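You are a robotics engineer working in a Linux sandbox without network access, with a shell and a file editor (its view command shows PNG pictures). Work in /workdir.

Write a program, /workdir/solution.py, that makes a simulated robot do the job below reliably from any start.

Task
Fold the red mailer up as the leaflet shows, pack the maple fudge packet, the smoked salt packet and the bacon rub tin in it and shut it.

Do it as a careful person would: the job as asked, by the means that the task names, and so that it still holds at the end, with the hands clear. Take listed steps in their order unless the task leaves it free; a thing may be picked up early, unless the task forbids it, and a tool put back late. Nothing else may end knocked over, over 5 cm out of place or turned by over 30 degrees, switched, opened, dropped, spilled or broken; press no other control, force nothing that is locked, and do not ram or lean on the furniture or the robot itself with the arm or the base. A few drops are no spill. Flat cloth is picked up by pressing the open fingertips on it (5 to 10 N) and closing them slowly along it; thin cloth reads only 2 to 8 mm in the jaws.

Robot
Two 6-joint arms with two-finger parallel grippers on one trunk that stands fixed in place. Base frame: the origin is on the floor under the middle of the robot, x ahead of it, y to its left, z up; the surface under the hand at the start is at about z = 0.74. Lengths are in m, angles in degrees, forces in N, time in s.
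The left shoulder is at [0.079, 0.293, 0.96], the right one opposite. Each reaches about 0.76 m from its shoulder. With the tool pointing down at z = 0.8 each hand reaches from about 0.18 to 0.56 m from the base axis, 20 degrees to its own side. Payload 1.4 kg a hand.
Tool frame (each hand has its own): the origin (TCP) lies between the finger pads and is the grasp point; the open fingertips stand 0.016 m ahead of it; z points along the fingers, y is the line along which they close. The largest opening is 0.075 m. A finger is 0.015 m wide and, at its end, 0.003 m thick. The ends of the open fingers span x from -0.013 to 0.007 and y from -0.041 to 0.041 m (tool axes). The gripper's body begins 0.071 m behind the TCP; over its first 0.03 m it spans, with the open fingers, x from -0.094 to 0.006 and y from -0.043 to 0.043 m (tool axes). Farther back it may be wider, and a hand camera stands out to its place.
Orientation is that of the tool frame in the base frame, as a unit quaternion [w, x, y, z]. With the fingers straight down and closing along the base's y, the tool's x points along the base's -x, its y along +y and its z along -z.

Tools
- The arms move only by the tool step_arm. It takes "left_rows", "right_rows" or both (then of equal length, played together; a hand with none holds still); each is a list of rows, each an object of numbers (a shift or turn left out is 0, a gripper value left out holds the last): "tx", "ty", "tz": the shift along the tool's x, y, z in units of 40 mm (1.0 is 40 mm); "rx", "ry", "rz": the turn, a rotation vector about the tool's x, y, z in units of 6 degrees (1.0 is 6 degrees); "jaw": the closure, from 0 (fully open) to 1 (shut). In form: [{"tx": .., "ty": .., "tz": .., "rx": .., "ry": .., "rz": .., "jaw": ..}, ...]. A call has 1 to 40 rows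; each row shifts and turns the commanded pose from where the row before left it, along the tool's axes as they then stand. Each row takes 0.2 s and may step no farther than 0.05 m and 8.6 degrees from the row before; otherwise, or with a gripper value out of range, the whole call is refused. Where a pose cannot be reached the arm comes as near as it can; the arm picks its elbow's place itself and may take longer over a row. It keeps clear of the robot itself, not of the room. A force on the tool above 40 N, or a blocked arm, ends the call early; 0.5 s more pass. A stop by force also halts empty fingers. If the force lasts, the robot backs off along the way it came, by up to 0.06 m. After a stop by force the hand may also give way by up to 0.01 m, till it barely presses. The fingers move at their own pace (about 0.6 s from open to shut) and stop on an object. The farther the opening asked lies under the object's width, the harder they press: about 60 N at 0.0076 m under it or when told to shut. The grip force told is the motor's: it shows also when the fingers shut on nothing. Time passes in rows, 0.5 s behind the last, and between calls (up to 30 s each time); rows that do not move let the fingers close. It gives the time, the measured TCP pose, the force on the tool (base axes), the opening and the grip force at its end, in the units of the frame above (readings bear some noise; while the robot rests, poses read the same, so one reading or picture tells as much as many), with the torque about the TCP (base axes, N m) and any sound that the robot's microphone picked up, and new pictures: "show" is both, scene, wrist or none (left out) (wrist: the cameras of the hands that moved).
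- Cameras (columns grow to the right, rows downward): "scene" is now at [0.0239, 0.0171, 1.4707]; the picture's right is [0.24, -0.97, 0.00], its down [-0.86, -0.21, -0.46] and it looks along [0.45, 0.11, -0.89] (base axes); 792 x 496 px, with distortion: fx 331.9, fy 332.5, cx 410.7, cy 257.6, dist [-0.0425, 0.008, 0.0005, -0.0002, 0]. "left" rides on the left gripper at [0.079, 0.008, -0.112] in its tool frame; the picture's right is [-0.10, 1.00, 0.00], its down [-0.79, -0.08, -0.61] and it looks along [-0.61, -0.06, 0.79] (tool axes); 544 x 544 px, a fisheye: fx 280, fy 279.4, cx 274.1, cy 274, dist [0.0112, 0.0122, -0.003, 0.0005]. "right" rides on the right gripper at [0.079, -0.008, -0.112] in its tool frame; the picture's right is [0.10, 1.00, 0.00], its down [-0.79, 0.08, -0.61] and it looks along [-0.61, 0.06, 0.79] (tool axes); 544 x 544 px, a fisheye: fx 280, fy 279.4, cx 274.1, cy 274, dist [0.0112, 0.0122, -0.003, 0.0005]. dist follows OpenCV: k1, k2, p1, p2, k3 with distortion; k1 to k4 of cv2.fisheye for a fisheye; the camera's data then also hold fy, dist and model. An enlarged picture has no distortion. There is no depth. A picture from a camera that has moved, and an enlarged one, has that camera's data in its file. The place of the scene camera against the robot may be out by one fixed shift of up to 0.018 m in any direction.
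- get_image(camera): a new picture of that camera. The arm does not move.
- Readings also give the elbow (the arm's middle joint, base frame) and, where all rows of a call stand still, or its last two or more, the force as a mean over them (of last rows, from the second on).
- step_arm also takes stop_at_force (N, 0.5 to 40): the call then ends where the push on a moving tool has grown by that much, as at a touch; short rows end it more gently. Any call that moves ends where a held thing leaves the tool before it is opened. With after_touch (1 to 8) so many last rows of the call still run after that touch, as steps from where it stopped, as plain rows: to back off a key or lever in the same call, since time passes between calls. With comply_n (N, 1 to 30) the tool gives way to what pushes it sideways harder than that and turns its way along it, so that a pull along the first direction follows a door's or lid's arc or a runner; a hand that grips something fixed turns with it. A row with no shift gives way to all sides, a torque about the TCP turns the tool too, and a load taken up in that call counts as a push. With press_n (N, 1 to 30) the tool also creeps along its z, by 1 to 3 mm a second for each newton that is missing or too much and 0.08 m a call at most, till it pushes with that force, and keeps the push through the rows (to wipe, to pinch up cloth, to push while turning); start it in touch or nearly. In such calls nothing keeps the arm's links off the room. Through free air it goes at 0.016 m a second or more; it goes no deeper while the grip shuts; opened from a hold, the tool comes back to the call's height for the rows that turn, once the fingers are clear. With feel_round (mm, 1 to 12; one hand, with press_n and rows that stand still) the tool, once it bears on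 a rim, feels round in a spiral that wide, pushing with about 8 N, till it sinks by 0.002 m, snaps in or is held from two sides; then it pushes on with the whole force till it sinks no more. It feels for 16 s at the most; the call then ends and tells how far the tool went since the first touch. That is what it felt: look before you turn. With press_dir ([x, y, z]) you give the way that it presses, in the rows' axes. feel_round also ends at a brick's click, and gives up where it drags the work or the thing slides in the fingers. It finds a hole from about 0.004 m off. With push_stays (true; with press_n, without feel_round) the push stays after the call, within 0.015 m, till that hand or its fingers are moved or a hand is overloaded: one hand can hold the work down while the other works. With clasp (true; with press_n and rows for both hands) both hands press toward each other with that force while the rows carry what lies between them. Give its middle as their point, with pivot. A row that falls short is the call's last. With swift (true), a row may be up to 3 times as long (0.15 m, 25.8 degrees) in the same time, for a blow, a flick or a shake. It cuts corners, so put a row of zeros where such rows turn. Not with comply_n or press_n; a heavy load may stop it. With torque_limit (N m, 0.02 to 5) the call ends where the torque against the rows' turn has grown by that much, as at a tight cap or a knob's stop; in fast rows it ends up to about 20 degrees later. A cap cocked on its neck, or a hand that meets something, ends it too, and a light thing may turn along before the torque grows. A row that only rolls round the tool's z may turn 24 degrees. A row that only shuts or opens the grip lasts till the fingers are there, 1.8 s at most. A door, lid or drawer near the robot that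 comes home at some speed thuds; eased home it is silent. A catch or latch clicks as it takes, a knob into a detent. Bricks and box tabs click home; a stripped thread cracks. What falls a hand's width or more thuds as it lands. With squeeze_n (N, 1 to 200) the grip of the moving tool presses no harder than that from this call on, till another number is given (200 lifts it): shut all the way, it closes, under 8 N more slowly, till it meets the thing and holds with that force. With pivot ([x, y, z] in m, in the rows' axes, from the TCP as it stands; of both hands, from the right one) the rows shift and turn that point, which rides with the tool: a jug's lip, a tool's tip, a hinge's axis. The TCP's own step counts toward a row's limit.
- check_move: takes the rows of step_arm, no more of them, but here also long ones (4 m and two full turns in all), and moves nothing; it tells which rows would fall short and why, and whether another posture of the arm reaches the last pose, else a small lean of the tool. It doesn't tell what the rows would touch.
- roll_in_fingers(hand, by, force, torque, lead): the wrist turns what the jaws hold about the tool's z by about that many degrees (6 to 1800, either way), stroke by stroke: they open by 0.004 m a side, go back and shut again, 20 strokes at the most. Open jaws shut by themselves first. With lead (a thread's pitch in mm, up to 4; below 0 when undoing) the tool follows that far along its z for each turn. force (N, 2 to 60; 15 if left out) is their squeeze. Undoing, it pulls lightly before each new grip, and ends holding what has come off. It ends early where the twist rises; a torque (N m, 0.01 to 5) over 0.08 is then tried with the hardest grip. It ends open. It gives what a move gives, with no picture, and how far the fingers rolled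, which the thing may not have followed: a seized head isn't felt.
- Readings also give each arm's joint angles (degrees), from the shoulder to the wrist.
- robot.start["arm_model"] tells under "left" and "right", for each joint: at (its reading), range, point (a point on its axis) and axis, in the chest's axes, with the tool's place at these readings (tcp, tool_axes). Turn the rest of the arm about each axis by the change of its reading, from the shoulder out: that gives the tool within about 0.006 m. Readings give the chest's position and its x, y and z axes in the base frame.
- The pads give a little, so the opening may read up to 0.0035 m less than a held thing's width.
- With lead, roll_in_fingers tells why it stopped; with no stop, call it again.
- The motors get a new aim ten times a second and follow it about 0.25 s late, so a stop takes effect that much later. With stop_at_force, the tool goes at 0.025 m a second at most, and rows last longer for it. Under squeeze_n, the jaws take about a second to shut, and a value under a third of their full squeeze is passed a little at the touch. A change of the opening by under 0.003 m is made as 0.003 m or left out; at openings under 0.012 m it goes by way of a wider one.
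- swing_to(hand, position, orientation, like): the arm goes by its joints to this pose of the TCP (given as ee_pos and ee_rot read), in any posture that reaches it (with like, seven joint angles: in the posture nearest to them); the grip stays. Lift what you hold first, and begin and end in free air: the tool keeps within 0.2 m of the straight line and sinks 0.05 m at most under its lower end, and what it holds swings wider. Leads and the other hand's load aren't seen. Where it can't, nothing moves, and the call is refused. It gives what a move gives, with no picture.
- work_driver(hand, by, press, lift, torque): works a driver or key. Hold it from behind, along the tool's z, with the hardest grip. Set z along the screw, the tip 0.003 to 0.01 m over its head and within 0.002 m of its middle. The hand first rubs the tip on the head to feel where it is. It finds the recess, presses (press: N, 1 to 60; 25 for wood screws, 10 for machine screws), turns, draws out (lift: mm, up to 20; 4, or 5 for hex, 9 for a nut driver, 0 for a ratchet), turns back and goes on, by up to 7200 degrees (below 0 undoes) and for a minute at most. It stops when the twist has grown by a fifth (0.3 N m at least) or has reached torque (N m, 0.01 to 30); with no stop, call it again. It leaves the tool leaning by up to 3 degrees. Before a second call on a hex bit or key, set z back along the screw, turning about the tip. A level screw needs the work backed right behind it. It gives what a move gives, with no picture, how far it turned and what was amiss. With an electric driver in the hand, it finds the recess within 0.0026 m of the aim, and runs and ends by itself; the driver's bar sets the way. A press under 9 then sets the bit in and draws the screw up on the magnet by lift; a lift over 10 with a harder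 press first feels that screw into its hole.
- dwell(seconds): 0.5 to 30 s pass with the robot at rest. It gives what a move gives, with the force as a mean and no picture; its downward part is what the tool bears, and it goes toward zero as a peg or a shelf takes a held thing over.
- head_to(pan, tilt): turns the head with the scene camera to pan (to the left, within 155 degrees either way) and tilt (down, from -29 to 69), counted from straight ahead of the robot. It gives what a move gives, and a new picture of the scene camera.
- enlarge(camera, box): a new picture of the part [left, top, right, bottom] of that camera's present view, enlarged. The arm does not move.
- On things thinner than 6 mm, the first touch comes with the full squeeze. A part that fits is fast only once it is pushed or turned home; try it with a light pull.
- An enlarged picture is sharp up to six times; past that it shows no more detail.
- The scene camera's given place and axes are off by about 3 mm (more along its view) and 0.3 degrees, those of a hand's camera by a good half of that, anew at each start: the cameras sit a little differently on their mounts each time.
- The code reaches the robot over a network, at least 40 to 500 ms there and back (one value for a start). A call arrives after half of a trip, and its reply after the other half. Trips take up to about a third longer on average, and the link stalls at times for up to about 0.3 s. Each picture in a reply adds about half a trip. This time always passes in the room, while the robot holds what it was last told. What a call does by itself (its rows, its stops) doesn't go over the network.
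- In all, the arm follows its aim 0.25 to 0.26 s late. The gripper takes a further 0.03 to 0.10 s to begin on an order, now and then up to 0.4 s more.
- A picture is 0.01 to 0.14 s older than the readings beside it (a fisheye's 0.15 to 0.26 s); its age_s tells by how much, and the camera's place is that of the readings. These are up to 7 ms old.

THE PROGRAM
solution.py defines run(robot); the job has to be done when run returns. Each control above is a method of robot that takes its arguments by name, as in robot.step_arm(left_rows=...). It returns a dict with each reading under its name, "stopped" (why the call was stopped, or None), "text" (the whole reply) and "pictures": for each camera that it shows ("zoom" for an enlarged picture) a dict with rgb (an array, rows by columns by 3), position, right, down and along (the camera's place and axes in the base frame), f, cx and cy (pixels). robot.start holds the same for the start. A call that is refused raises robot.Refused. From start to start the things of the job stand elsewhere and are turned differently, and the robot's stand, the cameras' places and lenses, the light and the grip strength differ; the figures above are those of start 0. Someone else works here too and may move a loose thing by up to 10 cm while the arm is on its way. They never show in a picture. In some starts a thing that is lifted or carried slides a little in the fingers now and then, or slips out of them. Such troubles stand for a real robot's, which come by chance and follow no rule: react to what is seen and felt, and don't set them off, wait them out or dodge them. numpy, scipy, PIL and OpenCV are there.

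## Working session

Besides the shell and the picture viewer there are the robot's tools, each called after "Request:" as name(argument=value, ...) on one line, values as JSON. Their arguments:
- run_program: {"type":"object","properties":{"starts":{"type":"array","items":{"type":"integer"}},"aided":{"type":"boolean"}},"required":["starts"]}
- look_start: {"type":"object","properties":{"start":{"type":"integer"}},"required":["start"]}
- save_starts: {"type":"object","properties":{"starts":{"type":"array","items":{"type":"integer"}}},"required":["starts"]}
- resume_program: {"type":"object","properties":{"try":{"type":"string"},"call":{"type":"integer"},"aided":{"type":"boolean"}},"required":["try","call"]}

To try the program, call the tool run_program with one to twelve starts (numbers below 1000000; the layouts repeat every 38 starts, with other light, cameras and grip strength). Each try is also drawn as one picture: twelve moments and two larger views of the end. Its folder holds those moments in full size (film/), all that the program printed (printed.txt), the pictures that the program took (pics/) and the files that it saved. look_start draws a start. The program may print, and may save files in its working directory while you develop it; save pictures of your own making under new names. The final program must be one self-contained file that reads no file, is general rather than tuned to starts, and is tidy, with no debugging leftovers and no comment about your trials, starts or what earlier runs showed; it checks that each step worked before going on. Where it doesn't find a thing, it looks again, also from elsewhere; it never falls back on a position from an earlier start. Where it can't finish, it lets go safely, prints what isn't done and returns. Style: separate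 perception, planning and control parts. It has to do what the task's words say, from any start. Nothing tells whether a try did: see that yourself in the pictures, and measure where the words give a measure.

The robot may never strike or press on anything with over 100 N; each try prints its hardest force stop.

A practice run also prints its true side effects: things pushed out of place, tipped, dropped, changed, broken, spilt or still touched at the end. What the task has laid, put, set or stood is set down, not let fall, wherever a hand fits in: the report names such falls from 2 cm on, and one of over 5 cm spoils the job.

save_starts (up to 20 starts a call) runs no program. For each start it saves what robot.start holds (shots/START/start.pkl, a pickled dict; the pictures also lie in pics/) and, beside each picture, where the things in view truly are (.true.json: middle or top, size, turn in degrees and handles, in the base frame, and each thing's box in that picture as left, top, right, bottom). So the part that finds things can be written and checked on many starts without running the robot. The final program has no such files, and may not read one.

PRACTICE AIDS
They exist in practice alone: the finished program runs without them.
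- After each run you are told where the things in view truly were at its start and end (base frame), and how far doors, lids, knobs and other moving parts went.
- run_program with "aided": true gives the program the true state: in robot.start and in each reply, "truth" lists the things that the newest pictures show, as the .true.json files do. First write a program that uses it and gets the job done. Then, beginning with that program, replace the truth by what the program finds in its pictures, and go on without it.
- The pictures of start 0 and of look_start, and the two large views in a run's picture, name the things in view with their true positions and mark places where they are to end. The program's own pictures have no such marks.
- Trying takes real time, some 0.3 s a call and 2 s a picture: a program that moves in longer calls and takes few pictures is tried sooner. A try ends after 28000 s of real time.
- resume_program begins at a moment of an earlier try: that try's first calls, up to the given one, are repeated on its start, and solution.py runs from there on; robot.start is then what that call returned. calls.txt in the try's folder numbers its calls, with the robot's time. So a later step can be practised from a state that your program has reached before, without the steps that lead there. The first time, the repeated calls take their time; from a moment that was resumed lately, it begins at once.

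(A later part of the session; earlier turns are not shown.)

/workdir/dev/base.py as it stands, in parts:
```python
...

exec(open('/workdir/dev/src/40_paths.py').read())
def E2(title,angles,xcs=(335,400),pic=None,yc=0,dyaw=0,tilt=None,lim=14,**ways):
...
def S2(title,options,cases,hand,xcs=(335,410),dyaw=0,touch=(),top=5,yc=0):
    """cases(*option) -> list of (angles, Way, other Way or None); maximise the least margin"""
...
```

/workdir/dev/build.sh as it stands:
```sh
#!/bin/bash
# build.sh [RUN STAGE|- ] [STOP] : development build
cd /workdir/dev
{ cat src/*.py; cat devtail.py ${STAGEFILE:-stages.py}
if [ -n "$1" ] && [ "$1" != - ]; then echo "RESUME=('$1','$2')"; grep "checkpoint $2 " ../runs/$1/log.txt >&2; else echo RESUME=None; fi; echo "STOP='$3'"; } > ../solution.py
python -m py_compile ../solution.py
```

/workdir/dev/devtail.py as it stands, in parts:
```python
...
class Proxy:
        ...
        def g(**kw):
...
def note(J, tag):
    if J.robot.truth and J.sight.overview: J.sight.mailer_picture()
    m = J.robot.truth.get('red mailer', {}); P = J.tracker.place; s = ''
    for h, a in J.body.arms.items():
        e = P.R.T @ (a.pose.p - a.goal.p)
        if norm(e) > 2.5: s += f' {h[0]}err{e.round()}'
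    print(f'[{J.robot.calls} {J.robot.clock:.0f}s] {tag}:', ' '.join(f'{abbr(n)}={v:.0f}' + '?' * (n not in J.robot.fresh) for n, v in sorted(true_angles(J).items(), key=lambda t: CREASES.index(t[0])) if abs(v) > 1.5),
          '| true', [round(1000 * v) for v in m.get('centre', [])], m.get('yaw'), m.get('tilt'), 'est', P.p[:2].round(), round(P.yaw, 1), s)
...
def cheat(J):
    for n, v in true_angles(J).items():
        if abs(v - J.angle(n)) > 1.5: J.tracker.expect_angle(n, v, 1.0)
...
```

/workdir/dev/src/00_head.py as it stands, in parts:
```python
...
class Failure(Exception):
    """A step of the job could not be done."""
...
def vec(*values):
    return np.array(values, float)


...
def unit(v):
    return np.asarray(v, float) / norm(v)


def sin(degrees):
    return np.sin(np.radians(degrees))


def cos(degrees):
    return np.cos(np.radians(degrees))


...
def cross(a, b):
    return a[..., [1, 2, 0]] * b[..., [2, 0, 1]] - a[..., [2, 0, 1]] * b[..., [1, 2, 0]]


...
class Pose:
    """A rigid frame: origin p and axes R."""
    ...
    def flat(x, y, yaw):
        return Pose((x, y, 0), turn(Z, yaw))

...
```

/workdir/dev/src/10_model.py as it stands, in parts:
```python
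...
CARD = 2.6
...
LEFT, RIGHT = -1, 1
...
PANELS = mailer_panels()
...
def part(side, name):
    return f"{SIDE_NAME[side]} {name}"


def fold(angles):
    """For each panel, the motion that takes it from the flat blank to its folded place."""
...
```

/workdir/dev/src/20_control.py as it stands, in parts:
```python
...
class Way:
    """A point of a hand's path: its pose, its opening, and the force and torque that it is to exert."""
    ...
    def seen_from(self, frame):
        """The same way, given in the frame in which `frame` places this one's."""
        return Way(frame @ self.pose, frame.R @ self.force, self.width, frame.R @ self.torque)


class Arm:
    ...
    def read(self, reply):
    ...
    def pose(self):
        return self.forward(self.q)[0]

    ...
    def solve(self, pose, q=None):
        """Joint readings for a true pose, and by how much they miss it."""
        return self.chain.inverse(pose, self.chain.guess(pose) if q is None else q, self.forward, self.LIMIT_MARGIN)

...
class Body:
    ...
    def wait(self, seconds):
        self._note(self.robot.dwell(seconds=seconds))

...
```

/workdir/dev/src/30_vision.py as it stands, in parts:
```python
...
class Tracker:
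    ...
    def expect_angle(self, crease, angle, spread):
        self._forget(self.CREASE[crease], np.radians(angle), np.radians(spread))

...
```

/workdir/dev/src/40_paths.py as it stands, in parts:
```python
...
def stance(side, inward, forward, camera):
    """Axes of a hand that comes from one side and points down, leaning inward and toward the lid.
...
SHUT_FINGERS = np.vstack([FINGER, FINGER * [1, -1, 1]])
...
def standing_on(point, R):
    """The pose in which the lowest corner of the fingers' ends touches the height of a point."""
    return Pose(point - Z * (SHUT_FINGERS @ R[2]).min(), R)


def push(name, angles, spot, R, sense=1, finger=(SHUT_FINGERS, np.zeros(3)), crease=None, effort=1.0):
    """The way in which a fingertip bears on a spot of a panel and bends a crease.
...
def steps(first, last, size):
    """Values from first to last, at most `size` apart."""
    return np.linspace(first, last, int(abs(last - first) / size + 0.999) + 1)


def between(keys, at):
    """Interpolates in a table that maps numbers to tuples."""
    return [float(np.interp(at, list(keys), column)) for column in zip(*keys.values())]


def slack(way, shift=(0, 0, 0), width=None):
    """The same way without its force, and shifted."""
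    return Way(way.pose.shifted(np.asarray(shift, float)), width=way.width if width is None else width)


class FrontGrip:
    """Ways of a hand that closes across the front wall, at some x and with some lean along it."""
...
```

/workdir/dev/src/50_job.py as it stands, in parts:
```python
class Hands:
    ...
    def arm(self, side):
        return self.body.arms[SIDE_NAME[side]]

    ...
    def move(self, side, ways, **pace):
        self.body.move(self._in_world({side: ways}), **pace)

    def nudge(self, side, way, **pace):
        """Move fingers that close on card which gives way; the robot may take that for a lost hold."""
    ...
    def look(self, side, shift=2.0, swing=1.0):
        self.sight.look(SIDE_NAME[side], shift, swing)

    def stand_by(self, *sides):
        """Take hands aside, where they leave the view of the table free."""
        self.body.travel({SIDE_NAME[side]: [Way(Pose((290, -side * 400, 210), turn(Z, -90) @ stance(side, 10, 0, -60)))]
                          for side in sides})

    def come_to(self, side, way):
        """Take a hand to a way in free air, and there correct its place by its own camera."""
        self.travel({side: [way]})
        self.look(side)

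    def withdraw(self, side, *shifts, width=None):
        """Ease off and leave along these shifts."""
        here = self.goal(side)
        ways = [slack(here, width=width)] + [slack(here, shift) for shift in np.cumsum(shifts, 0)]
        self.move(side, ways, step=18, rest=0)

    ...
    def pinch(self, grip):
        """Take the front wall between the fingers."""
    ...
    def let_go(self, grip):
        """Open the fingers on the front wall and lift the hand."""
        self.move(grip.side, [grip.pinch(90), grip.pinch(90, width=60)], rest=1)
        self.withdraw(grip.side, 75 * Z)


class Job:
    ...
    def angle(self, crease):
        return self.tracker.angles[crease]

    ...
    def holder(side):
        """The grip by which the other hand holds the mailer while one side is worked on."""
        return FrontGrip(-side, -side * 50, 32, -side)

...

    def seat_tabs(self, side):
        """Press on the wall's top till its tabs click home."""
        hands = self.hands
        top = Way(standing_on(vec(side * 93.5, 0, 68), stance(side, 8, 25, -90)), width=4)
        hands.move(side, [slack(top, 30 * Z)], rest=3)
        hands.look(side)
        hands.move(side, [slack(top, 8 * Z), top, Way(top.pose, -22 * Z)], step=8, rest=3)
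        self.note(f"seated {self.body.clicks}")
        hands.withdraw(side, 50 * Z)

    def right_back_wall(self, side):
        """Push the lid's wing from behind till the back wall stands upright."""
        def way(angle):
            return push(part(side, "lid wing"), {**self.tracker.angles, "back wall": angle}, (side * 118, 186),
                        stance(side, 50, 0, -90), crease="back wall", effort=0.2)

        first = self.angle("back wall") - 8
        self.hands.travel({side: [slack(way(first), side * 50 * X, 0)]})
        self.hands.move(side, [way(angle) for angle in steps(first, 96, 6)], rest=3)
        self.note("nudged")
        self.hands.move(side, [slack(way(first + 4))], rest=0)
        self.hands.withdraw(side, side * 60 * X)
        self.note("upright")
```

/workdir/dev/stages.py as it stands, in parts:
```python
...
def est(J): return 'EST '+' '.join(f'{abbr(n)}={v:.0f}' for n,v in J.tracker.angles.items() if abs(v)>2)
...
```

View /workdir/view/a.png

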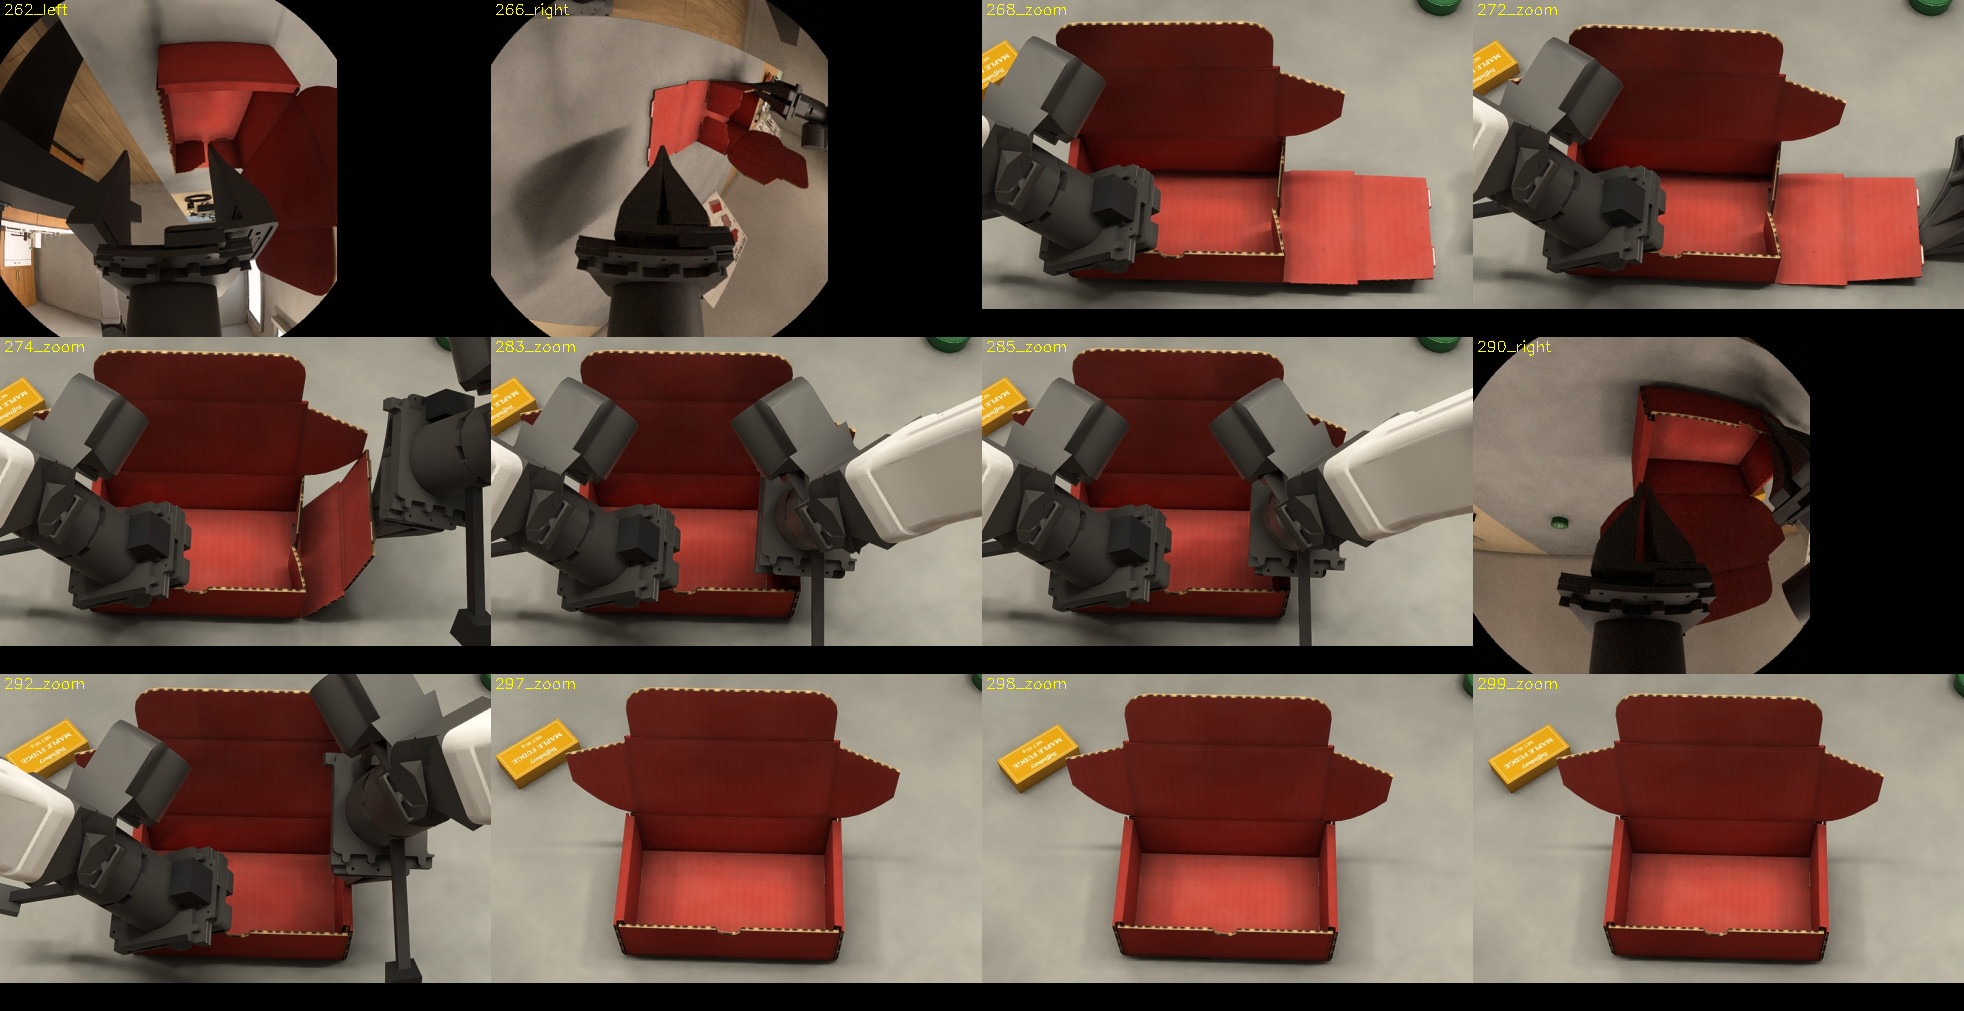

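```bash
cd /workdir/dev; cat > k9.py <<'E'
exec(open('/workdir/dev/base.py').read())
BOX={'front wall':89,'back wall':88,'lid':3,**{part(s,n):a for s in(-1,1) for n,a in(('front ear',90),('back ear',90),('outer wall',90),('wall top',84),('inner wall',96))}}
def tuck_pinch(side,A,lam,flip,x=62,t=30,w=2):
    z=-vec(side*sin(lam),cos(lam),0);y=flip*Z
    return Way(fold(A)['tuck flap']@Pose(vec(side*x,229.3+t,CARD/2),np.stack([cross(y,z),y,z],1)),width=w)
def top(side,inw,fw,cam,y=0): return Way(standing_on(vec(side*94,y,66),stance(side,inw,fw,cam)),-22*Z,0)
if __name__=='__main__':
  import sys
  hold=FrontGrip(LEFT,-50,32,LEFT).pinch(88,10,2)
  for wing in (3,95):
    for flip in(1,-1):
      def cases(lam,x):
        o=[]
        for a in (0,35,70,105):
            A={**BOX,'tuck flap':a,'left lid wing':wing,'right lid wing':wing}
            o.append((A,tuck_pinch(RIGHT,A,lam,flip,x),hold))
        o.append((dict(A,**{'tuck flap':0}),slack(o[0][1],-50*o[0][1].pose.R[:,2],40),hold))
        return o
      S2(f'wing {wing} flip {flip}',[(30,40,50,60,70,80),(62,)],cases,'right',xcs=(405,),touch=('tf',),top=6)
  S2('top',[(0,5),(0,10,20,30),(-30,0,30)],lambda *o:[(BOX,top(RIGHT,*o),None)],'right',xcs=(405,),touch=('rwt','riw','row'),top=8)
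E
OMP_NUM_THREADS=1 python k9.py
```

```text
wing 3 flip 1 (80, 62) -255 3ease | (70, 62) -516 3ease | (60, 62) -762 3ease | (50, 62) -958 3ease | (40, 62) -1071 3ease | (30, 62) -1091 3ease
wing 3 flip -1 (80, 62) -72 0ease | (70, 62) -220 3ease | (60, 62) -437 3ease | (50, 62) -660 3ease | (40, 62) -866 3ease | (30, 62) -1032 3ease
wing 95 flip 1 (80, 62) -255 3ease | (70, 62) -516 3ease | (60, 62) -762 3ease | (50, 62) -958 3ease | (40, 62) -1071 3ease | (30, 62) -1091 3ease
wing 95 flip -1 (80, 62) -72 0ease | (70, 62) -220 3ease | (60, 62) -437 3ease | (50, 62) -660 3ease | (40, 62) -866 3ease | (30, 62) -1032 3ease
top (0, 10, 30) 26 0r:rfe | (5, 20, 0) 26 0r:rfe | (5, 10, 30) 25 0r:tf | (0, 20, 0) 24 0ease | (5, 20, 30) 23 0r:rfe | (5, 30, -30) 22 0r:rfe | (0, 30, -30) 22 0r:rfe | (5, 30, 0) 21 0ease
```

```bash
cd /workdir/dev; cat > k10.py <<'E'
__name__='x';exec(open('/workdir/dev/k9.py').read())
print(np.degrees(ARMS['right'].chain.limits).round().T)
for xc,dy in ((405,0),(405,25),(405,-25),(450,0)):
 for flip in(1,-1):
  for lam in (45,60,75):
    s=f'{xc} {dy} {flip} {lam}:'
    for a in (0,35,70,100):
        w=tuck_pinch(RIGHT,{**BOX,'tuck flap':a},lam,flip).seen_from(Pose.flat(xc,0,-90+dy));q,m=ARMS['right'].solve(w.pose);s+=f' {np.degrees(q).round().astype(int)} {m:.0f}'
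    print(s)
E
OMP_NUM_THREADS=1 python k10.py
```

```text
[[-148.  -88.    2.  -88.    2. -118.]
 [ 173.  118.  175.   88.  178.  118.]]
405 0 1 45: [ 19  29  79  53  48 -64] 0 [ 26   4 125   1  63 -67] 0 [ 32  12 154 -63  76 -80] 0 [ 33  28 156 -86  77 -98] 28
405 0 1 60: [ 14  26  91  39  33 -63] 0 [ 18   7 129 -10  43 -68] 0 [ 22  17 153 -68  51 -81] 0 [  21   31  153  -86   48 -104] 22
405 0 1 75: [ 10  26 102  17  18 -55] 0 [ 12  15 131 -25  24 -65] 0 [ 14  25 147 -72  29 -80] 0 [  14   37  146  -86   27 -107] 11
405 0 -1 45: [ 11  30  91  47  46 105] 0 [ 13  13 127  -4  54 103] 0 [ 16  22 148 -64  60  96] 0 [ 15  33 148 -86  57  79] 21
405 0 -1 60: [  8  32  99  34  31 106] 0 [  9  22 125 -14  36 103] 0 [ 10  30 139 -64  40  95] 0 [ 10  39 139 -86  38  79] 12
405 0 -1 75: [  7  36 107  12  17 116] 0 [  8  33 121 -27  20 108] 0 [  8  39 128 -64  23  97] 0 [  8  46 127 -86  22  82] 3
405 25 1 45: [ 21  51  41  86  45 -92] 52 [ 20  19 103  26  42 -96] 0 [ 19  19 140 -48  39 -93] 0 [  17   39  142  -86   35 -101] 19
405 25 1 60: [ 17  54  43  86  30 -98] 9 [  15   28   94   39   25 -109] 0 [  13   25  130  -36   19 -102] 0 [  13   45  133  -86   16 -101] 10
405 25 1 75: [  14   56   48   86   17 -104] 14 [  12   35   90   44   12 -116] 11 [  11   32  118  -16    4 -116] 6 [ 11  49 124 -86   4 -98] 8
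405 25 -1 45: [14 59 40 86 45 78] 6 [12 34 91 31 39 73] 0 [ 11  32 122 -39  32  81] 0 [ 10  48 123 -86  29  86] 10
405 25 -1 60: [12 63 43 86 31 72] 9 [10 47 77 47 24 60] 0 [  9  41 107 -22  16  72] 0 [  9  55 110 -86  14  91] 5
405 25 -1 75: [11 66 47 86 18 67] 14 [10 68 46 86 13 32] 2 [10 62 62 64  5 10] 0 [ 10  69  48  86   4 -34] 12
405 -25 1 45: [ 22   9 108  26  62 -34] 0 [ 38  -4 134  -6  93 -44] 0 [ 51  12 154 -61 119 -69] 0 [ 55  31 153 -86 127 -92] 26
405 -25 1 60: [ 17   4 124   2  51 -29] 0 [ 31  -5 145 -25  76 -46] 0 [ 42  14 161 -75  96 -72] 0 [ 45  25 160 -86 101 -96] 27
405 -25 1 75: [ 13   5 138 -30  41 -19] 0 [ 23   1 153 -50  58 -45] 0 [ 31  19 163 -86  70 -74] 1 [  31   24  163  -86   70 -103] 23
405 -25 -1 45: [ 10  16 112  34  49 116] 27 [ 20  -2 143 -13  75 116] 19 [ 33  15 163 -74 101 106] 0 [ 35  21 163 -86 105  82] 28
405 -25 -1 60: [  6  18 119  20  37 116] 30 [ 14   6 147 -30  59 116] 16 [ 22  24 161 -84  76 104] 0 [ 22  24 160 -86  75  77] 23
405 -25 -1 75: [  4  23 121   8  25 116] 36 [ 10  17 145 -44  43 116] 18 [ 14  30 154 -86  53 104] 2 [ 13  30 153 -86  52  75] 14
450 0 1 45: [ 18  40  61  62  48 -66] 0 [ 23  12 115   4  61 -69] 0 [ 28  18 145 -59  72 -81] 0 [ 28  34 147 -86  72 -98] 23
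450 0 1 60: [ 13  37  74  47  33 -65] 0 [ 16  16 118  -6  41 -70] 0 [ 19  23 143 -63  48 -82] 0 [  18   38  143  -86   46 -103] 17
450 0 1 75: [  9  35  87  26  18 -58] 0 [ 11  22 119 -19  23 -67] 0 [ 12  30 136 -65  27 -81] 0 [  12   43  136  -86   26 -103] 7
450 0 -1 45: [ 10  40  75  55  46 104] 0 [ 12  21 115   0  53 102] 0 [ 13  27 137 -59  58  95] 0 [ 13  40 137 -86  56  81] 16
450 0 -1 60: [  7  42  83  42  31 105] 0 [  8  30 112  -8  35 102] 0 [  9  35 128 -58  39  95] 0 [  9  46 127 -86  38  82] 7
450 0 -1 75: [  6  44  91  21  16 113] 0 [  7  40 108 -19  20 106] 0 [  7  44 116 -56  22  96] 0 [  7  52 115 -84  22  86] 0
```

```bash
cd /workdir/dev; cat > k10.py <<'E'
__name__='x';exec(open('/workdir/dev/k9.py').read())
import sys
hold=FrontGrip(LEFT,-50,32,LEFT).pinch(88,10,2)
if sys.argv[1]=='t':
 for wing in (3,95):
    def cases(lam,x,t):
        o=[]
        for a in (0,40,78):
            A={**BOX,'tuck flap':a,'left lid wing':wing,'right lid wing':wing}
            o.append((A,tuck_pinch(RIGHT,A,lam,-1,x,t),hold))
        o.append((dict(A,**{'tuck flap':0}),slack(o[0][1],-50*o[0][1].pose.R[:,2],40),hold))
        return o
    S2(f'wing {wing}',[(45,52,60,68),(55,),(28,)],cases,'right',xcs=(405,),touch=('tf',),top=6)
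else:
 for tuck in eval(sys.argv[2]):
  for angs in ((0,30),(60,90),(120,),(145,160)):
    def cases(lx,ly,cam):
        o=[]
        for a in angs:
            A={**BOX,'tuck flap':tuck,'right lid wing':a}
            o.append((A,push('right lid wing',A,(87.3+43,119.6+62),stance(RIGHT,lx,ly,cam)),hold))
        return o
    S2(f'tuck {tuck} {angs}',[(30,42,55),(-10,10,25,40),(-90,-60,-30,0,30)],cases,'right',xcs=(405,),touch=('rlw',),top=6)
E
export OMP_NUM_THREADS=1; (python k10.py t; python k10.py w '(0,)') > o1.txt & python k10.py w '(45,)' > o2.txt; wait; cat o1.txt o2.txt
```

```text
wing 3 (60, 55, 28) 7 2ease | (68, 55, 28) 2 2r:rlw | (52, 55, 28) 1 2ease | (45, 55, 28) -3 2ease
wing 95 (60, 55, 28) 7 2ease | (68, 55, 28) 4 0ease | (52, 55, 28) 1 2ease | (45, 55, 28) -3 2ease
tuck 0 (0, 30) (55, -10, -30) 25 0ease | (55, 10, -60) 24 0r:rlw | (55, 10, -30) 24 0r:rlw | (55, -10, -60) 21 0ease | (42, 25, -60) 21 0r:rlw | (30, 25, -90) 21 1r:rlw
tuck 0 (60, 90) (55, 10, 0) 28 1ease | (55, 10, -30) 28 0ease | (55, 10, -60) 27 1r:lid | (42, 10, 0) 27 0r:rlw | (55, 10, -90) 27 1r:lid | (42, 25, -90) 26 1ease
tuck 0 (120,) (42, 10, 30) 28 0r:tf | (30, 25, 0) 27 0ease | (55, 10, 30) 25 0ease | (55, 10, 0) 25 0r:tf | (55, -10, 30) 23 0r:tf | (42, 25, 0) 22 0ease
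tuck 0 (145, 160) (30, 40, 0) 20 0ease | (30, 40, -30) 16 1r:tf | (42, 25, 30) 15 1r:tf | (42, 40, 0) 15 0ease | (55, 25, 30) 14 1r:lid | (30, 40, 30) 14 0ease
tuck 45 (0, 30) (55, -10, -30) 25 0ease | (55, 10, -60) 24 0r:rlw | (55, 10, -30) 24 0r:rlw | (55, -10, -60) 21 0ease | (42, 25, -60) 21 0r:rlw | (30, 10, 30) 21 1r:rlw
tuck 45 (60, 90) (55, 10, -90) 27 1r:lid | (42, 25, -90) 26 1ease | (55, 10, -30) 26 1r:tf | (55, 25, -90) 25 1ease | (55, 10, -60) 25 1r:tf | (55, 10, 0) 24 1r:tf
tuck 45 (120,) (30, 25, 30) 18 0r:tf | (42, 25, 30) 17 0ease | (55, 25, -90) 15 0r:tf | (30, 40, 0) 15 0ease | (55, 25, 30) 14 0ease | (55, 40, -90) 14 0ease
tuck 45 (145, 160) (42, 40, 30) 9 1r:tf | (55, 40, 30) 8 0ease | (30, 40, 30) 6 1r:tf | (42, -10, -90) 0 1r:lid | (55, -10, -90) -0 1r:lid | (42, 25, 30) -0 1r:tf
```

```bash
cd /workdir/dev; cat > k10.py <<'E'
__name__='x';exec(open('/workdir/dev/k9.py').read())
import sys
def AA(l,t): return {**BOX,'lid':l,'tuck flap':t,'left lid wing':95,'right lid wing':95}
hold=top(LEFT,35,15,-90,-10)
if sys.argv[1]=='h':
  for cam in (-90,-45,0,180):
    S2(f'holder {cam}',[(15,25,35,45),(0,12,25),(cam,)],lambda *o:[(AA(*a),top(LEFT,*o,-10),None) for a in((3,45),(30,100),(50,115),(70,115),(90,90))],'left',xcs=(405,),touch=('lwt','liw','low','lfe','lbe'),top=5)
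else:
  for angs in (((3,45),(10,75)),((30,100),),((52,115),),((68,115),)):
    def cases(lx,ly,cam): return [(AA(*a),push('tuck flap',AA(*a),(-20,229.3+33),stance(RIGHT,lx,ly,cam)),hold) for a in angs]
    S2(f'{angs}',[(0,20,40),(0,15,30,45),(-90,-45,0,45)],cases,'right',xcs=(405,),touch=('tf',),top=7)
E
export OMP_NUM_THREADS=1; python k10.py h > o1.txt & python k10.py p > o2.txt; wait; cat o1.txt o2.txt
```

```text
holder -90 (45, 25, -90) 12 3l:lid | (35, 12, -90) 10 3l:lid | (35, 25, -90) 9 3l:lid | (25, 12, -90) 7 3l:lid | (25, 25, -90) 5 0l:tf
holder -45 (45, 12, -45) 6 2l:llw | (45, 0, -45) 5 2l:llw | (45, 25, -45) 3 0ease | (35, 12, -45) -1 1l:llw | (35, 25, -45) -1 2l:llw
holder 0 (45, 0, 0) 4 3l:lid | (45, 12, 0) 3 3l:lid | (35, 0, 0) -1 2l:lid | (15, 12, 0) -1 1l:tf | (15, 25, 0) -1 3l:llw
holder 180 (15, 0, 180) 4 3l:llw | (25, 12, 180) 4 0ease | (25, 0, 180) 3 0ease | (15, 12, 180) 2 0ease | (35, 12, 180) -1 0ease
((3, 45), (10, 75)) (20, 15, 0) 22 0ease | (0, 45, -90) 21 0r:tf | (20, 30, 0) 21 0ease | (20, 45, 0) 21 0r:tf | (40, 0, -90) 20 1r:lid | (40, 0, 0) 20 0ease | (40, 15, -90) 20 0ease
((30, 100),) (20, 30, 0) 30 0ease | (20, 15, 0) 30 0ease | (20, 45, -45) 30 0ease | (40, 15, 0) 30 0ease | (20, 45, 0) 30 0ease | (20, 30, 45) 30 0ease | (40, 30, 0) 26 0ease
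((52, 115),) (0, 45, 45) 22 0r:lid | (20, 45, 0) 20 0r:lid | (20, 30, 45) 18 0r:lid | (20, 45, 45) 17 0ease | (20, 30, 0) 16 0r:lid | (40, 30, 0) 14 0r:lid | (0, 30, 45) 13 0arms
((68, 115),) (0, 45, 0) 18 0r:lid | (20, 45, 45) 15 0ease | (0, 45, 45) 14 0ease | (20, 45, 0) 14 0r:lid | (0, 30, 45) 12 0r:lid | (20, 30, 45) 12 0r:lid | (40, 45, 0) 9 0ease
```

```bash
cd /workdir/dev; python - <<'E'
s=open('src/40_paths.py').read()
s=s.rstrip('\n')+'''


def wall_top_way(side, inward, forward, camera, y=0.0, force=0.0, x=94.0):
    """The shut fingers stand on the top of a rolled wall."""
    R = stance(side, inward, forward, camera)
    heights = SHUT_FINGERS @ R[2]
    corner = SHUT_FINGERS[heights < heights.min() + 0.3].mean(0)
    return Way(Pose(vec(side * x, y, 66) - R @ corner, R), -force * Z, 0)


def wing_way(side, angles, angle):
    """The shut fingers swing a wing of the upright lid inward."""
    name = part(side, "lid wing")
    lean = between({0: (55, 5, -35), 75: (48, 12, -10), 120: (38, 24, 5), 160: (32, 38, 0)}, angle)
    return push(name, {**angles, name: angle}, (side * 130, 182), stance(side, *lean), effort=0.8)


def tuck_pinch(side, angles, angle, width=None, back=0.0):
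    """The fingers lie on the two faces of the tuck flap, coming slantwise from one side."""
    z, y = -vec(side * sin(60), cos(60), 0), -side * Z
    flat = Pose(vec(side * 55, 257, CARD / 2) - back * z, np.stack([cross(y, z), y, z], 1))
    return Way(fold({**angles, "tuck flap": angle})["tuck flap"] @ flat, width=width)


def closing_way(side, angles, lid, tuck, rest, reach=33.0):
    """The shut fingers bear on the tuck flap, so that it bends in while the lid comes down."""
    angles = {**angles, "lid": lid, "tuck flap": tuck}
    forward = np.interp(lid, [5, 30, 55], [18, 30, 42])
    way = push("tuck flap", angles, (-side * 15, 229.3 + reach), stance(side, 20, forward, 0))
    motions = fold(angles)
    point = motions["tuck flap"](vec(0, 229.3 + reach, 0))
    arms = [point - motions[name](PANELS[name].hinge) for name in ("lid", "tuck flap")]
    torques = [PANELS["lid"].torque * np.clip((lid - 3) / 10, 0, 1),
               PANELS["tuck flap"].torque * np.clip((tuck - rest) / 34, 0, 1)]
    force = np.linalg.solve([[-arm[2], arm[1]] for arm in arms], torques)
    return Way(way.pose, vec(0, *force), 0)


'''
open('src/40_paths.py','w').write(s)
s=open('src/50_job.py').read()
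i=s.index('    def seat_tabs');j=s.index('    def right_back_wall')
s=s[:i]+'''    def seat_tabs(self, side):
        """Press on the wall's top till its tabs click home."""
        hands, before = self.hands, self.body.clicks
        for x, y in ((92, 0), (88, 12), (96, -12)):
            top = wall_top_way(side, 0, 20, 0, y, 22, x)
            hands.come_to(side, slack(top, 45 * Z))
            hands.move(side, [slack(top, 10 * Z), slack(top, 2 * Z), top], step=8, rest=3)
            self.note(f"seated {self.body.clicks}")
            hands.withdraw(side, 45 * Z)
            if self.body.clicks > before:
                return
        raise Failure("the tabs did not click home")

'''+s[j:]+'''
    def swing_wing(self, side):
        hands, name, last = self.hands, part(side, "lid wing"), 160

        def way(angle):
            return wing_way(side, self.tracker.angles, angle)

        def clear_of_wing(angle):
            return slack(way(angle), -14 * unit(way(angle).force), 0)

        hands.come_to(side, slack(clear_of_wing(self.angle(name)), side * 45 * X))
        first = self.angle(name)
        hands.move(side, [clear_of_wing(first)] + [way(angle) for angle in steps(first, 60, 10)], step=10, rest=2)
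        self.note("60")
        hands.move(side, [way(angle) for angle in steps(60, 120, 10)], step=10, rest=2)
        self.note("120")
        hands.move(side, [way(angle) for angle in steps(120, last, 10)], step=10, rest=2)
        self.note(f"{name} pushed from {first:.0f}")
        self.body.wait(4)
        rest = 0.58 * last
        hands.move(side, [slack(way(angle)) for angle in steps(last, rest - 15, 20)], step=16, rest=0)
        hands.withdraw(side, side * 45 * X + 20 * Z)
        self.tracker.expect_angle(name, rest, 8)
        self.note(f"{name} done")

    def bend_tuck(self, side):
        hands, last = self.hands, 78

        def way(angle, width=None, back=0.0):
            return tuck_pinch(side, self.tracker.angles, angle, width, back)

        hands.come_to(side, way(0, 50, 70))
        first = self.angle("tuck flap")
        hands.move(side, [way(first, 50, 35), way(first)], rest=2)
        hands.move(side, [way(first, 0)], rest=3)
        self.note(f"tuck pinched {hands.arm(side).width:.1f}")
        torque = X * PANELS["tuck flap"].torque
        hands.move(side, [Way(way(angle).pose, torque=torque) for angle in steps(first, last, 8)], rest=2)
        self.note("tuck bent")
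        self.body.wait(5)
        rest = 0.58 * last
        hands.move(side, [way(angle) for angle in steps(last, rest, 12)] + [way(rest, 40)], rest=1)
        hands.move(side, [way(rest, back=60)], step=16, rest=0)
        self.tracker.expect_angle("tuck flap", rest, 8)
        self.note("tuck done")

    def shut_lid(self, side):
        hands = self.hands
        hold = wall_top_way(-side, 35, 15, -90, -10, 25, 95)
        hands.come_to(-side, slack(hold, 35 * Z - side * 30 * X))
        hands.move(-side, [slack(hold, 12 * Z - side * 5 * X), slack(hold), hold], step=8, rest=2)
        self.note("held")
        rest, lid = self.angle("tuck flap"), self.angle("lid")

        def way(lid, tuck):
            return closing_way(side, self.tracker.angles, lid, tuck, rest)

        hands.come_to(side, slack(way(lid, rest), 45 * Z))
        rest, lid = self.angle("tuck flap"), self.angle("lid")
        hands.move(side, [slack(way(lid, rest), 10 * Z), way(lid, rest)], step=10, rest=0)
        table = {0: (lid, rest), 1: (10, 75), 2: (28, 100), 3: (48, 116), 4: (58, 116), 5: (68, 116)}
        for k in range(5):
            hands.move(side, [way(*between(table, at)) for at in np.linspace(k, k + 1, 5)[1:]], step=8, rest=2)
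            self.note(f"closing {table[k + 1]} {way(*table[k + 1]).force}")
        self.body.wait(3)
        hands.move(side, [slack(way(68, 100)), slack(way(68, 95), -30 * Y + 10 * Z)], step=8, rest=2)
        self.note("released")
        self.body.wait(3)
        self.note("later")
'''
open('src/50_job.py','w').write(s)
s=open('stages.py').read()
s=s[:s.index('STAGES=')]+'''def s_seat_r(J): cheat(J); J.seat_tabs(RIGHT)
def s_wing_r(J):
    h=J.hands; cheat(J); g=J.holder(RIGHT); h.pinch(g); h.move(LEFT,[g.pinch(89,15)],rest=2); J.swing_wing(RIGHT); h.stand_by(RIGHT); h.let_go(g); h.stand_by(LEFT); J.sight.look('scene'); J.note(est(J))
def s_wing_l(J):
    h=J.hands; cheat(J); g=J.holder(LEFT); h.pinch(g); h.move(RIGHT,[g.pinch(89,15)],rest=2); J.swing_wing(LEFT); h.stand_by(LEFT); J.sight.look('scene'); J.note(est(J))
def s_tuck(J):
    h=J.hands; cheat(J); J.bend_tuck(LEFT); h.stand_by(LEFT); h.let_go(J.holder(LEFT)); h.stand_by(RIGHT); J.sight.look('scene'); J.note(est(J))
def s_close(J): cheat(J); J.shut_lid(RIGHT)
STAGES=[s_raise,s_front,s_start,s_lift,s_back,s_square,s_ears_r,s_ears_l,s_outer_l,s_roll_l,s_seat,s_side_r,s_seat_r,s_wing_r,s_wing_l,s_tuck,s_close]
'''
open('stages.py','w').write(s)
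E
python - <<'E'
__name__='x';exec(open('/workdir/dev/k9.py').read())
exec(open('/workdir/dev/src/40_paths.py').read())
A={**BOX,'left lid wing':95,'right lid wing':95}
for side,h in((1,'right'),(-1,'left')):
  for a in (0,78): E2(f'tuck {side} {a}',{**A,'tuck flap':a},(405,),**{h:tuck_pinch(side,A,a,2)})
print(PANELS['tuck flap'].axis)
for l,t in((3,45),(6,60),(10,75),(28,100),(48,116),(68,116)): w=closing_way(1,A,l,t,45);print(l,t,w.pose.p,w.force)
E
./build.sh 042_start17 s_side_r s_wing_r
```

```text
tuck 1 0:  [405] r8 r:tf=-0
tuck 1 78:  [405] r7 r:tf=-0 r:rlw=9
tuck -1 0:  [405] l8 l:tf=-0
tuck -1 78:  [405] l7 l:tf=-0 l:llw=9
[1. 0. 0.]
3 45 [-15.   36.9 200.9] [ 0. -0. -0.]
6 60 [-15.   23.7 193. ] [ 0.   0.7 -4.9]
10 75 [-15.   11.3 181.8] [ 0.   1.6 -8.3]
28 100 [-15.  -18.2 146.5] [ 0.   3.9 -8.3]
48 116 [-15.  -34.  110.3] [ 0.  7. -7.]
68 116 [-15.  -44.1  75.9] [ 0.   9.  -4.2]=== checkpoint s_side_r call 248
```

Request:
resume_program(try="042_start17", call=248, aided=true)

```text
start 17: the program ran to its end; ended at 509 s after 16 calls; force stops 0; side effects: none; picture: runs/043_start17/film.png
truly, at the start (base frame, m): red mailer middle [0.456, 0.002, 0.741], turned -93.0 degrees; maple fudge packet middle [0.568, 0.217, 0.749], turned 133.0 degrees; red mailer inside top [0.46, 0.002, 0.743], turned -93.0 degrees; smoked salt packet middle [0.448, 0.338, 0.749], turned -59.0 degrees; bacon rub tin middle [0.681, -0.278, 0.749], turned 152.0 degrees; red mailer right front ear middle [0.364, -0.114, 0.741], turned to -0.0 degrees (shut 90.0, open 0.0); red mailer left front ear middle [0.375, 0.126, 0.741], turned to -0.0 degrees (shut 90.0, open 0.0); red mailer left inner wall middle [0.465, 0.201, 0.741], turned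 to 0.0 degrees (shut 90.0, open 0.0); red mailer left wall top middle [0.464, 0.167, 0.741], turned to 0.0 degrees (shut 90.0, open 0.0); red mailer front wall middle [0.369, 0.006, 0.741], turned to 0.0 degrees (shut 90.0, open 0.0); red mailer right outer wall middle [0.45, -0.128, 0.741], turned to -0.0 degrees (shut 90.0, open 0.0); red mailer right wall top middle [0.449, -0.163, 0.741], turned to 0.0 degrees (shut 90.0, open 0.0); red mailer left outer wall middle [0.462, 0.132, 0.741], turned to -0.0 degrees (shut 90.0, open 0.0); red mailer right inner wall middle [0.447, -0.197, 0.741], turned to 0.0 degrees (shut 90.0, open 0.0); red mailer right back ear middle [0.537, -0.122, 0.741], turned to 0.0 degrees (shut 90.0, open 0.0); red mailer left back ear middle [0.548, 0.118, 0.741], turned to 0.0 degrees (shut 90.0, open 0.0)
truly, at the end (base frame, m): red mailer middle [0.399, 0.009, 0.741], turned -92.0 degrees; maple fudge packet middle [0.572, 0.213, 0.749], turned 129.0 degrees; red mailer inside top [0.403, 0.009, 0.743], turned -92.0 degrees; smoked salt packet middle [0.448, 0.338, 0.749], turned -59.0 degrees; bacon rub tin middle [0.681, -0.278, 0.749], turned 152.0 degrees; red mailer right wall top middle [0.396, -0.086, 0.806], turned to 69.7 degrees (shut 90.0, open 0.0); red mailer right lid wing middle [0.451, -0.102, 0.86], turned to 9.7 degrees (shut 90.0, open 0.0); red mailer right inner wall middle [0.396, -0.082, 0.776], turned to 108.4 degrees (shut 90.0, open 0.0); red mailer right outer wall middle [0.396, -0.089, 0.773], turned to 89.8 degrees (shut 90.0, open 0.0); red mailer right front ear middle [0.364, -0.085, 0.772], turned to 89.5 degrees (shut 90.0, open 0.0); red mailer right back ear middle [0.429, -0.087, 0.772], turned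 to 89.5 degrees (shut 90.0, open 0.0); red mailer lid middle [0.458, 0.008, 0.859], turned to 0.4 degrees (shut 90.0, open 0.0); red mailer tuck flap middle [0.46, 0.008, 0.942], turned to -0.1 degrees (shut 90.0, open 0.0); red mailer front wall middle [0.342, 0.011, 0.773], turned to 88.7 degrees (shut 90.0, open 0.0); red mailer back wall middle [0.456, 0.008, 0.773], turned to 88.5 degrees (shut 90.0, open 0.0); red mailer left wall top middle [0.402, 0.105, 0.805], turned to 83.2 degrees (shut 90.0, open 0.0)
truly, parts that move: red mailer right front ear turns from 90 (shut) to 0 (open) degrees: -0 at the start, -0 to 106 on the way, 89.5 at the end; red mailer left front ear turns from 90 (shut) to 0 (open) degrees: -0 at the start, -0 to 89.5 on the way, 89.5 at the end; red mailer left inner wall turns from 90 (shut) to 0 (open) degrees: 0 at the start, 0 to 96 on the way, 96 at the end; red mailer left wall top turns from 90 (shut) to 0 (open) degrees: 0 at the start, 0 to 83.9 on the way, 83.2 at the end; red mailer front wall turns from 90 (shut) to 0 (open) degrees: 0 at the start, 0 to 90.2 on the way, 88.7 at the end; red mailer right outer wall turns from 90 (shut) to 0 (open) degrees: -0 at the start, -0 to 90 on the way, 89.8 at the end; red mailer right wall top turns from 90 (shut) to 0 (open) degrees: 0 at the start, 0 to 98.1 on the way, 69.7 at the end; red mailer left outer wall turns from 90 (shut) to 0 (open) degrees: -0 at the start, -0 to 89.6 on the way, 89.6 at the end
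```

```bash
cd /workdir; cat $(ls -d runs/* | tail -1)/log.txt | sed -E 's/ (l|r)(fe|be|ow)=[0-9]+\??//g'
```

```text
[252 492s] seated 0: fw=89 bw=88 lwt=83 liw=96? rwt=70 riw=108 rlw=10 | true [399, 9, 741] -92.0 0 est [408.  12.] -90.4  rerr[ 6. -8. -5.]
[257 499s] seated 0: fw=89 bw=88 lwt=83 liw=96? rwt=70 riw=108 rlw=10 | true [399, 9, 741] -92.0 0 est [408.  11.] -90.5  lerr[-1.  1.  3.] rerr[ 5. -8. -4.]
[262 506s] seated 0: fw=89 bw=88 lwt=83 liw=96? rwt=70 riw=108 rlw=10 | true [399, 9, 741] -92.0 0 est [407.  12.] -90.2  lerr[-1.  1.  3.] rerr[ 6. -7. -3.]
Traceback (most recent call last):
  File "solution.py", line 1555, in run
    f(J); checkpoint(J, f.__name__)
    ~^^^
  File "solution.py", line 1580, in s_seat_r
    def s_seat_r(J): cheat(J); J.seat_tabs(RIGHT)
                               ~~~~~~~~~~~^^^^^^^
  File "solution.py", line 1396, in seat_tabs
    raise Failure("the tabs did not click home")
<run_path>.Failure: the tabs did not click home
[264 509s] end: fw=89 bw=88 lwt=83 liw=96? rwt=70 riw=108 rlw=10 | true [399, 9, 741] -92.0 0 est [407.  12.] -90.2  lerr[-1.  2.  3.] rerr[-2.  3.  3.]
```

```bash
cd /workdir; cat runs/040_start17/log.txt | cut -c1-260; python - <<'E'
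import cv2,glob,numpy as np
fs=sorted(glob.glob('/workdir/runs/043_start17/pics/*.png'));print([f.split('/')[-1] for f in fs])
a=cv2.imread(fs[0]);b=cv2.imread(fs[1]);c=cv2.imread(fs[-1])
a=cv2.resize(a[60:400,100:440],(700,700),interpolation=cv2.INTER_CUBIC);b=cv2.resize(b[150:496,380:726],(700,700),interpolation=cv2.INTER_CUBIC)
d=cv2.imread(sorted(glob.glob('/workdir/runs/042_start17/pics/*.png'))[-1]);d=cv2.resize(d[200:496,400:696],(700,700),interpolation=cv2.INTER_CUBIC)
cv2.imwrite('view/a.png',np.hstack([a,b,d]))
E
```

```text
   TEXT 196 heard: click, click
[197 409s] press 5: fw=86 bw=87? l=6 lfe=90 lbe=90 low=90 lwt=80 liw=99 rfe=100 rbe=95 rlw=7? | true [396, 1, 742] -93.0 0 est [405.   5.] -91.0  lerr[ 1. -4. -2.] rerr[ 1.  3. -2.]
[199 411s] press 10: fw=86 bw=87? l=6 lfe=90 lbe=90 low=90 lwt=80 liw=99 rfe=100 rbe=95 rlw=7? | true [396, 1, 742] -93.0 0 est [405.   5.] -91.0  lerr[ 1. -5. -3.] rerr[ 2.  3. -2.]
[201 412s] press 15: fw=86 bw=87? l=6 lfe=90 lbe=90 low=90 lwt=81 liw=99 rfe=100 rbe=95 rlw=7? | true [396, 1, 742] -93.0 0 est [405.   5.] -91.0  lerr[ 1. -6. -4.] rerr[ 2.  3. -2.]
[203 414s] press 20: fw=86 bw=87? l=6 lfe=90 lbe=90 low=90 lwt=83 liw=96 rfe=100 rbe=95 rlw=7? | true [396, 1, 742] -93.0 0 est [405.   5.] -91.0  lerr[ -1. -10.  -8.] rerr[ 2.  3. -2.]
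[205 415s] press 25: fw=86 bw=87? l=6 lfe=90 lbe=90 low=90 lwt=85 liw=96 rfe=100 rbe=95 rlw=7? | true [396, 1, 742] -93.0 0 est [405.   5.] -91.0  lerr[ -1. -12. -11.] rerr[ 2.  3. -2.]
clock: 415.3
left_ee_pos: [0.3831, 0.092, 0.8162]
left_ee_rot: [0.205, 0.057, 0.975, -0.063]
left_contact_force: [0.0, -0.1, 26.7]
left_mean force: [0.35, -0.54, 25.91]
left_wrist_torque: [0.05, -0.05, 0.1]
left_width: 0.0032
left_grip_force: 0.0
left_joint angles: [32.1, 22.3, 0.0, 118.5, 14.8, 94.8, 24.4]
left_elbow: [0.1619, 0.236, 1.204]
right_ee_pos: [0.3355, -0.0617, 0.7719]
right_ee_rot: [0.179, -0.653, 0.713, 0.184]
right_contact_force: [-0.3, 0.5, -0.4]
right_mean force: [-0.1, 0.83, -0.18]
right_wrist_torque: [0.02, 0.1, -0.04]
right_width: 0.0021
right_grip_force: 56.5
right_joint angles: [35.0, 27.8, 0.0, 123.3, 10.0, 66.5, -46.1]
right_elbow: [0.1769, -0.2181, 1.194]
left joints allow a turn about the tool's z of: [150.0, -90.0]
chest position: [-0.0002, -0.0002, 0.9601]
chest axes: [[1.0, 0.0, 0.0003], [0.0, 1.0, 0.0001], [-0.0003, -0.0001, 1.0]]
head pan, tilt: [0.0, 61.9]
[208 421s] seated: fw=87 bw=88 l=4 lfe=90 lbe=90? low=90? lwt=84? liw=95 rfe=100 rbe=95 rlw=7 | true [396, 1, 742] -93.0 0 est [405.   5.] -91.0  lerr[ 1. -2. -1.] rerr[ 1.  3. -2.]
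=== checkpoint s_seat call 208
[209 421s] end: fw=87 bw=88 l=4 lfe=90 lbe=90? low=90? lwt=84? liw=95 rfe=100 rbe=95 rlw=7 | true [396, 1, 742] -93.0 0 est [405.   5.] -91.0  lerr[ 1. -2. -1.] rerr[ 1.  3. -2.]
['299_zoom.png', '301_right.png', '303_zoom.png', '307_right.png', '309_zoom.png', '312_right.png', '314_zoom.png', '316_zoom.png']
```

View /workdir/view/a.png

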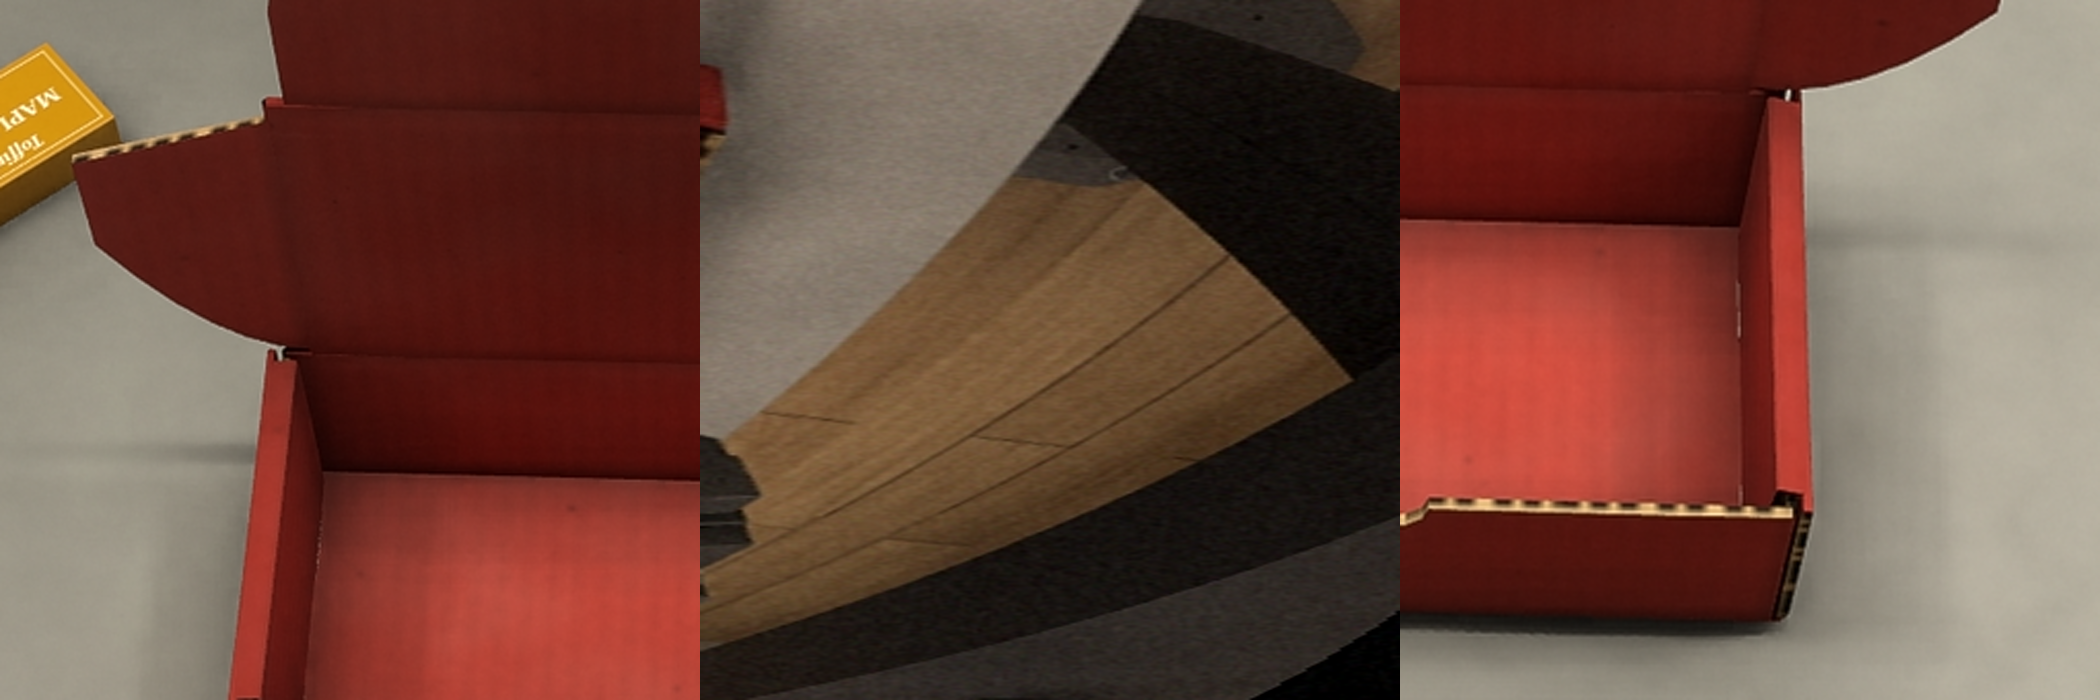

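```bash
cd /workdir/dev; python - <<'E'
s=open('src/50_job.py').read()
i=s.index('    def seat_tabs');j=s.index('    def right_back_wall')
s=s[:i]+'''    def seat_tabs(self, side):
        """Press on the wall's top till its tabs click home."""
        hands, before = self.hands, self.body.clicks
        R = stance(side, 0, 27, -90)
        def way(z, width=None, down=0):
            return Way(standing_on(vec(side * 95, -8, z), R), -down * Z, width)
        hands.come_to(side, way(110, 45))
        hands.move(side, [way(70), way(14)], rest=2)
        hands.nudge(side, way(14, 0), rest=6, squeeze_n=40)
        self.note(f"pinched {hands.arm(side).width:.1f}")
        hands.nudge(side, way(14, 0), rest=3, squeeze_n=12)
        self.note(f"eased {hands.arm(side).width:.1f}")
        for down in (5, 10, 15, 20, 25):
            hands.nudge(side, way(10, None, down), rest=2)
            self.note(f"down {down} {self.body.clicks} {hands.arm(side).width:.1f}")
        hands.move(side, [way(12), way(12, 40)], rest=2, squeeze_n=200)
        hands.withdraw(side, 85 * Z - 35 * Y)
        self.note("off")
        if self.body.clicks == before:
            raise Failure("the tabs did not click home")

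'''+s[j:]
open('src/50_job.py','w').write(s)
E
./build.sh 042_start17 s_side_r s_wing_r
```

```text
=== checkpoint s_side_r call 248
```

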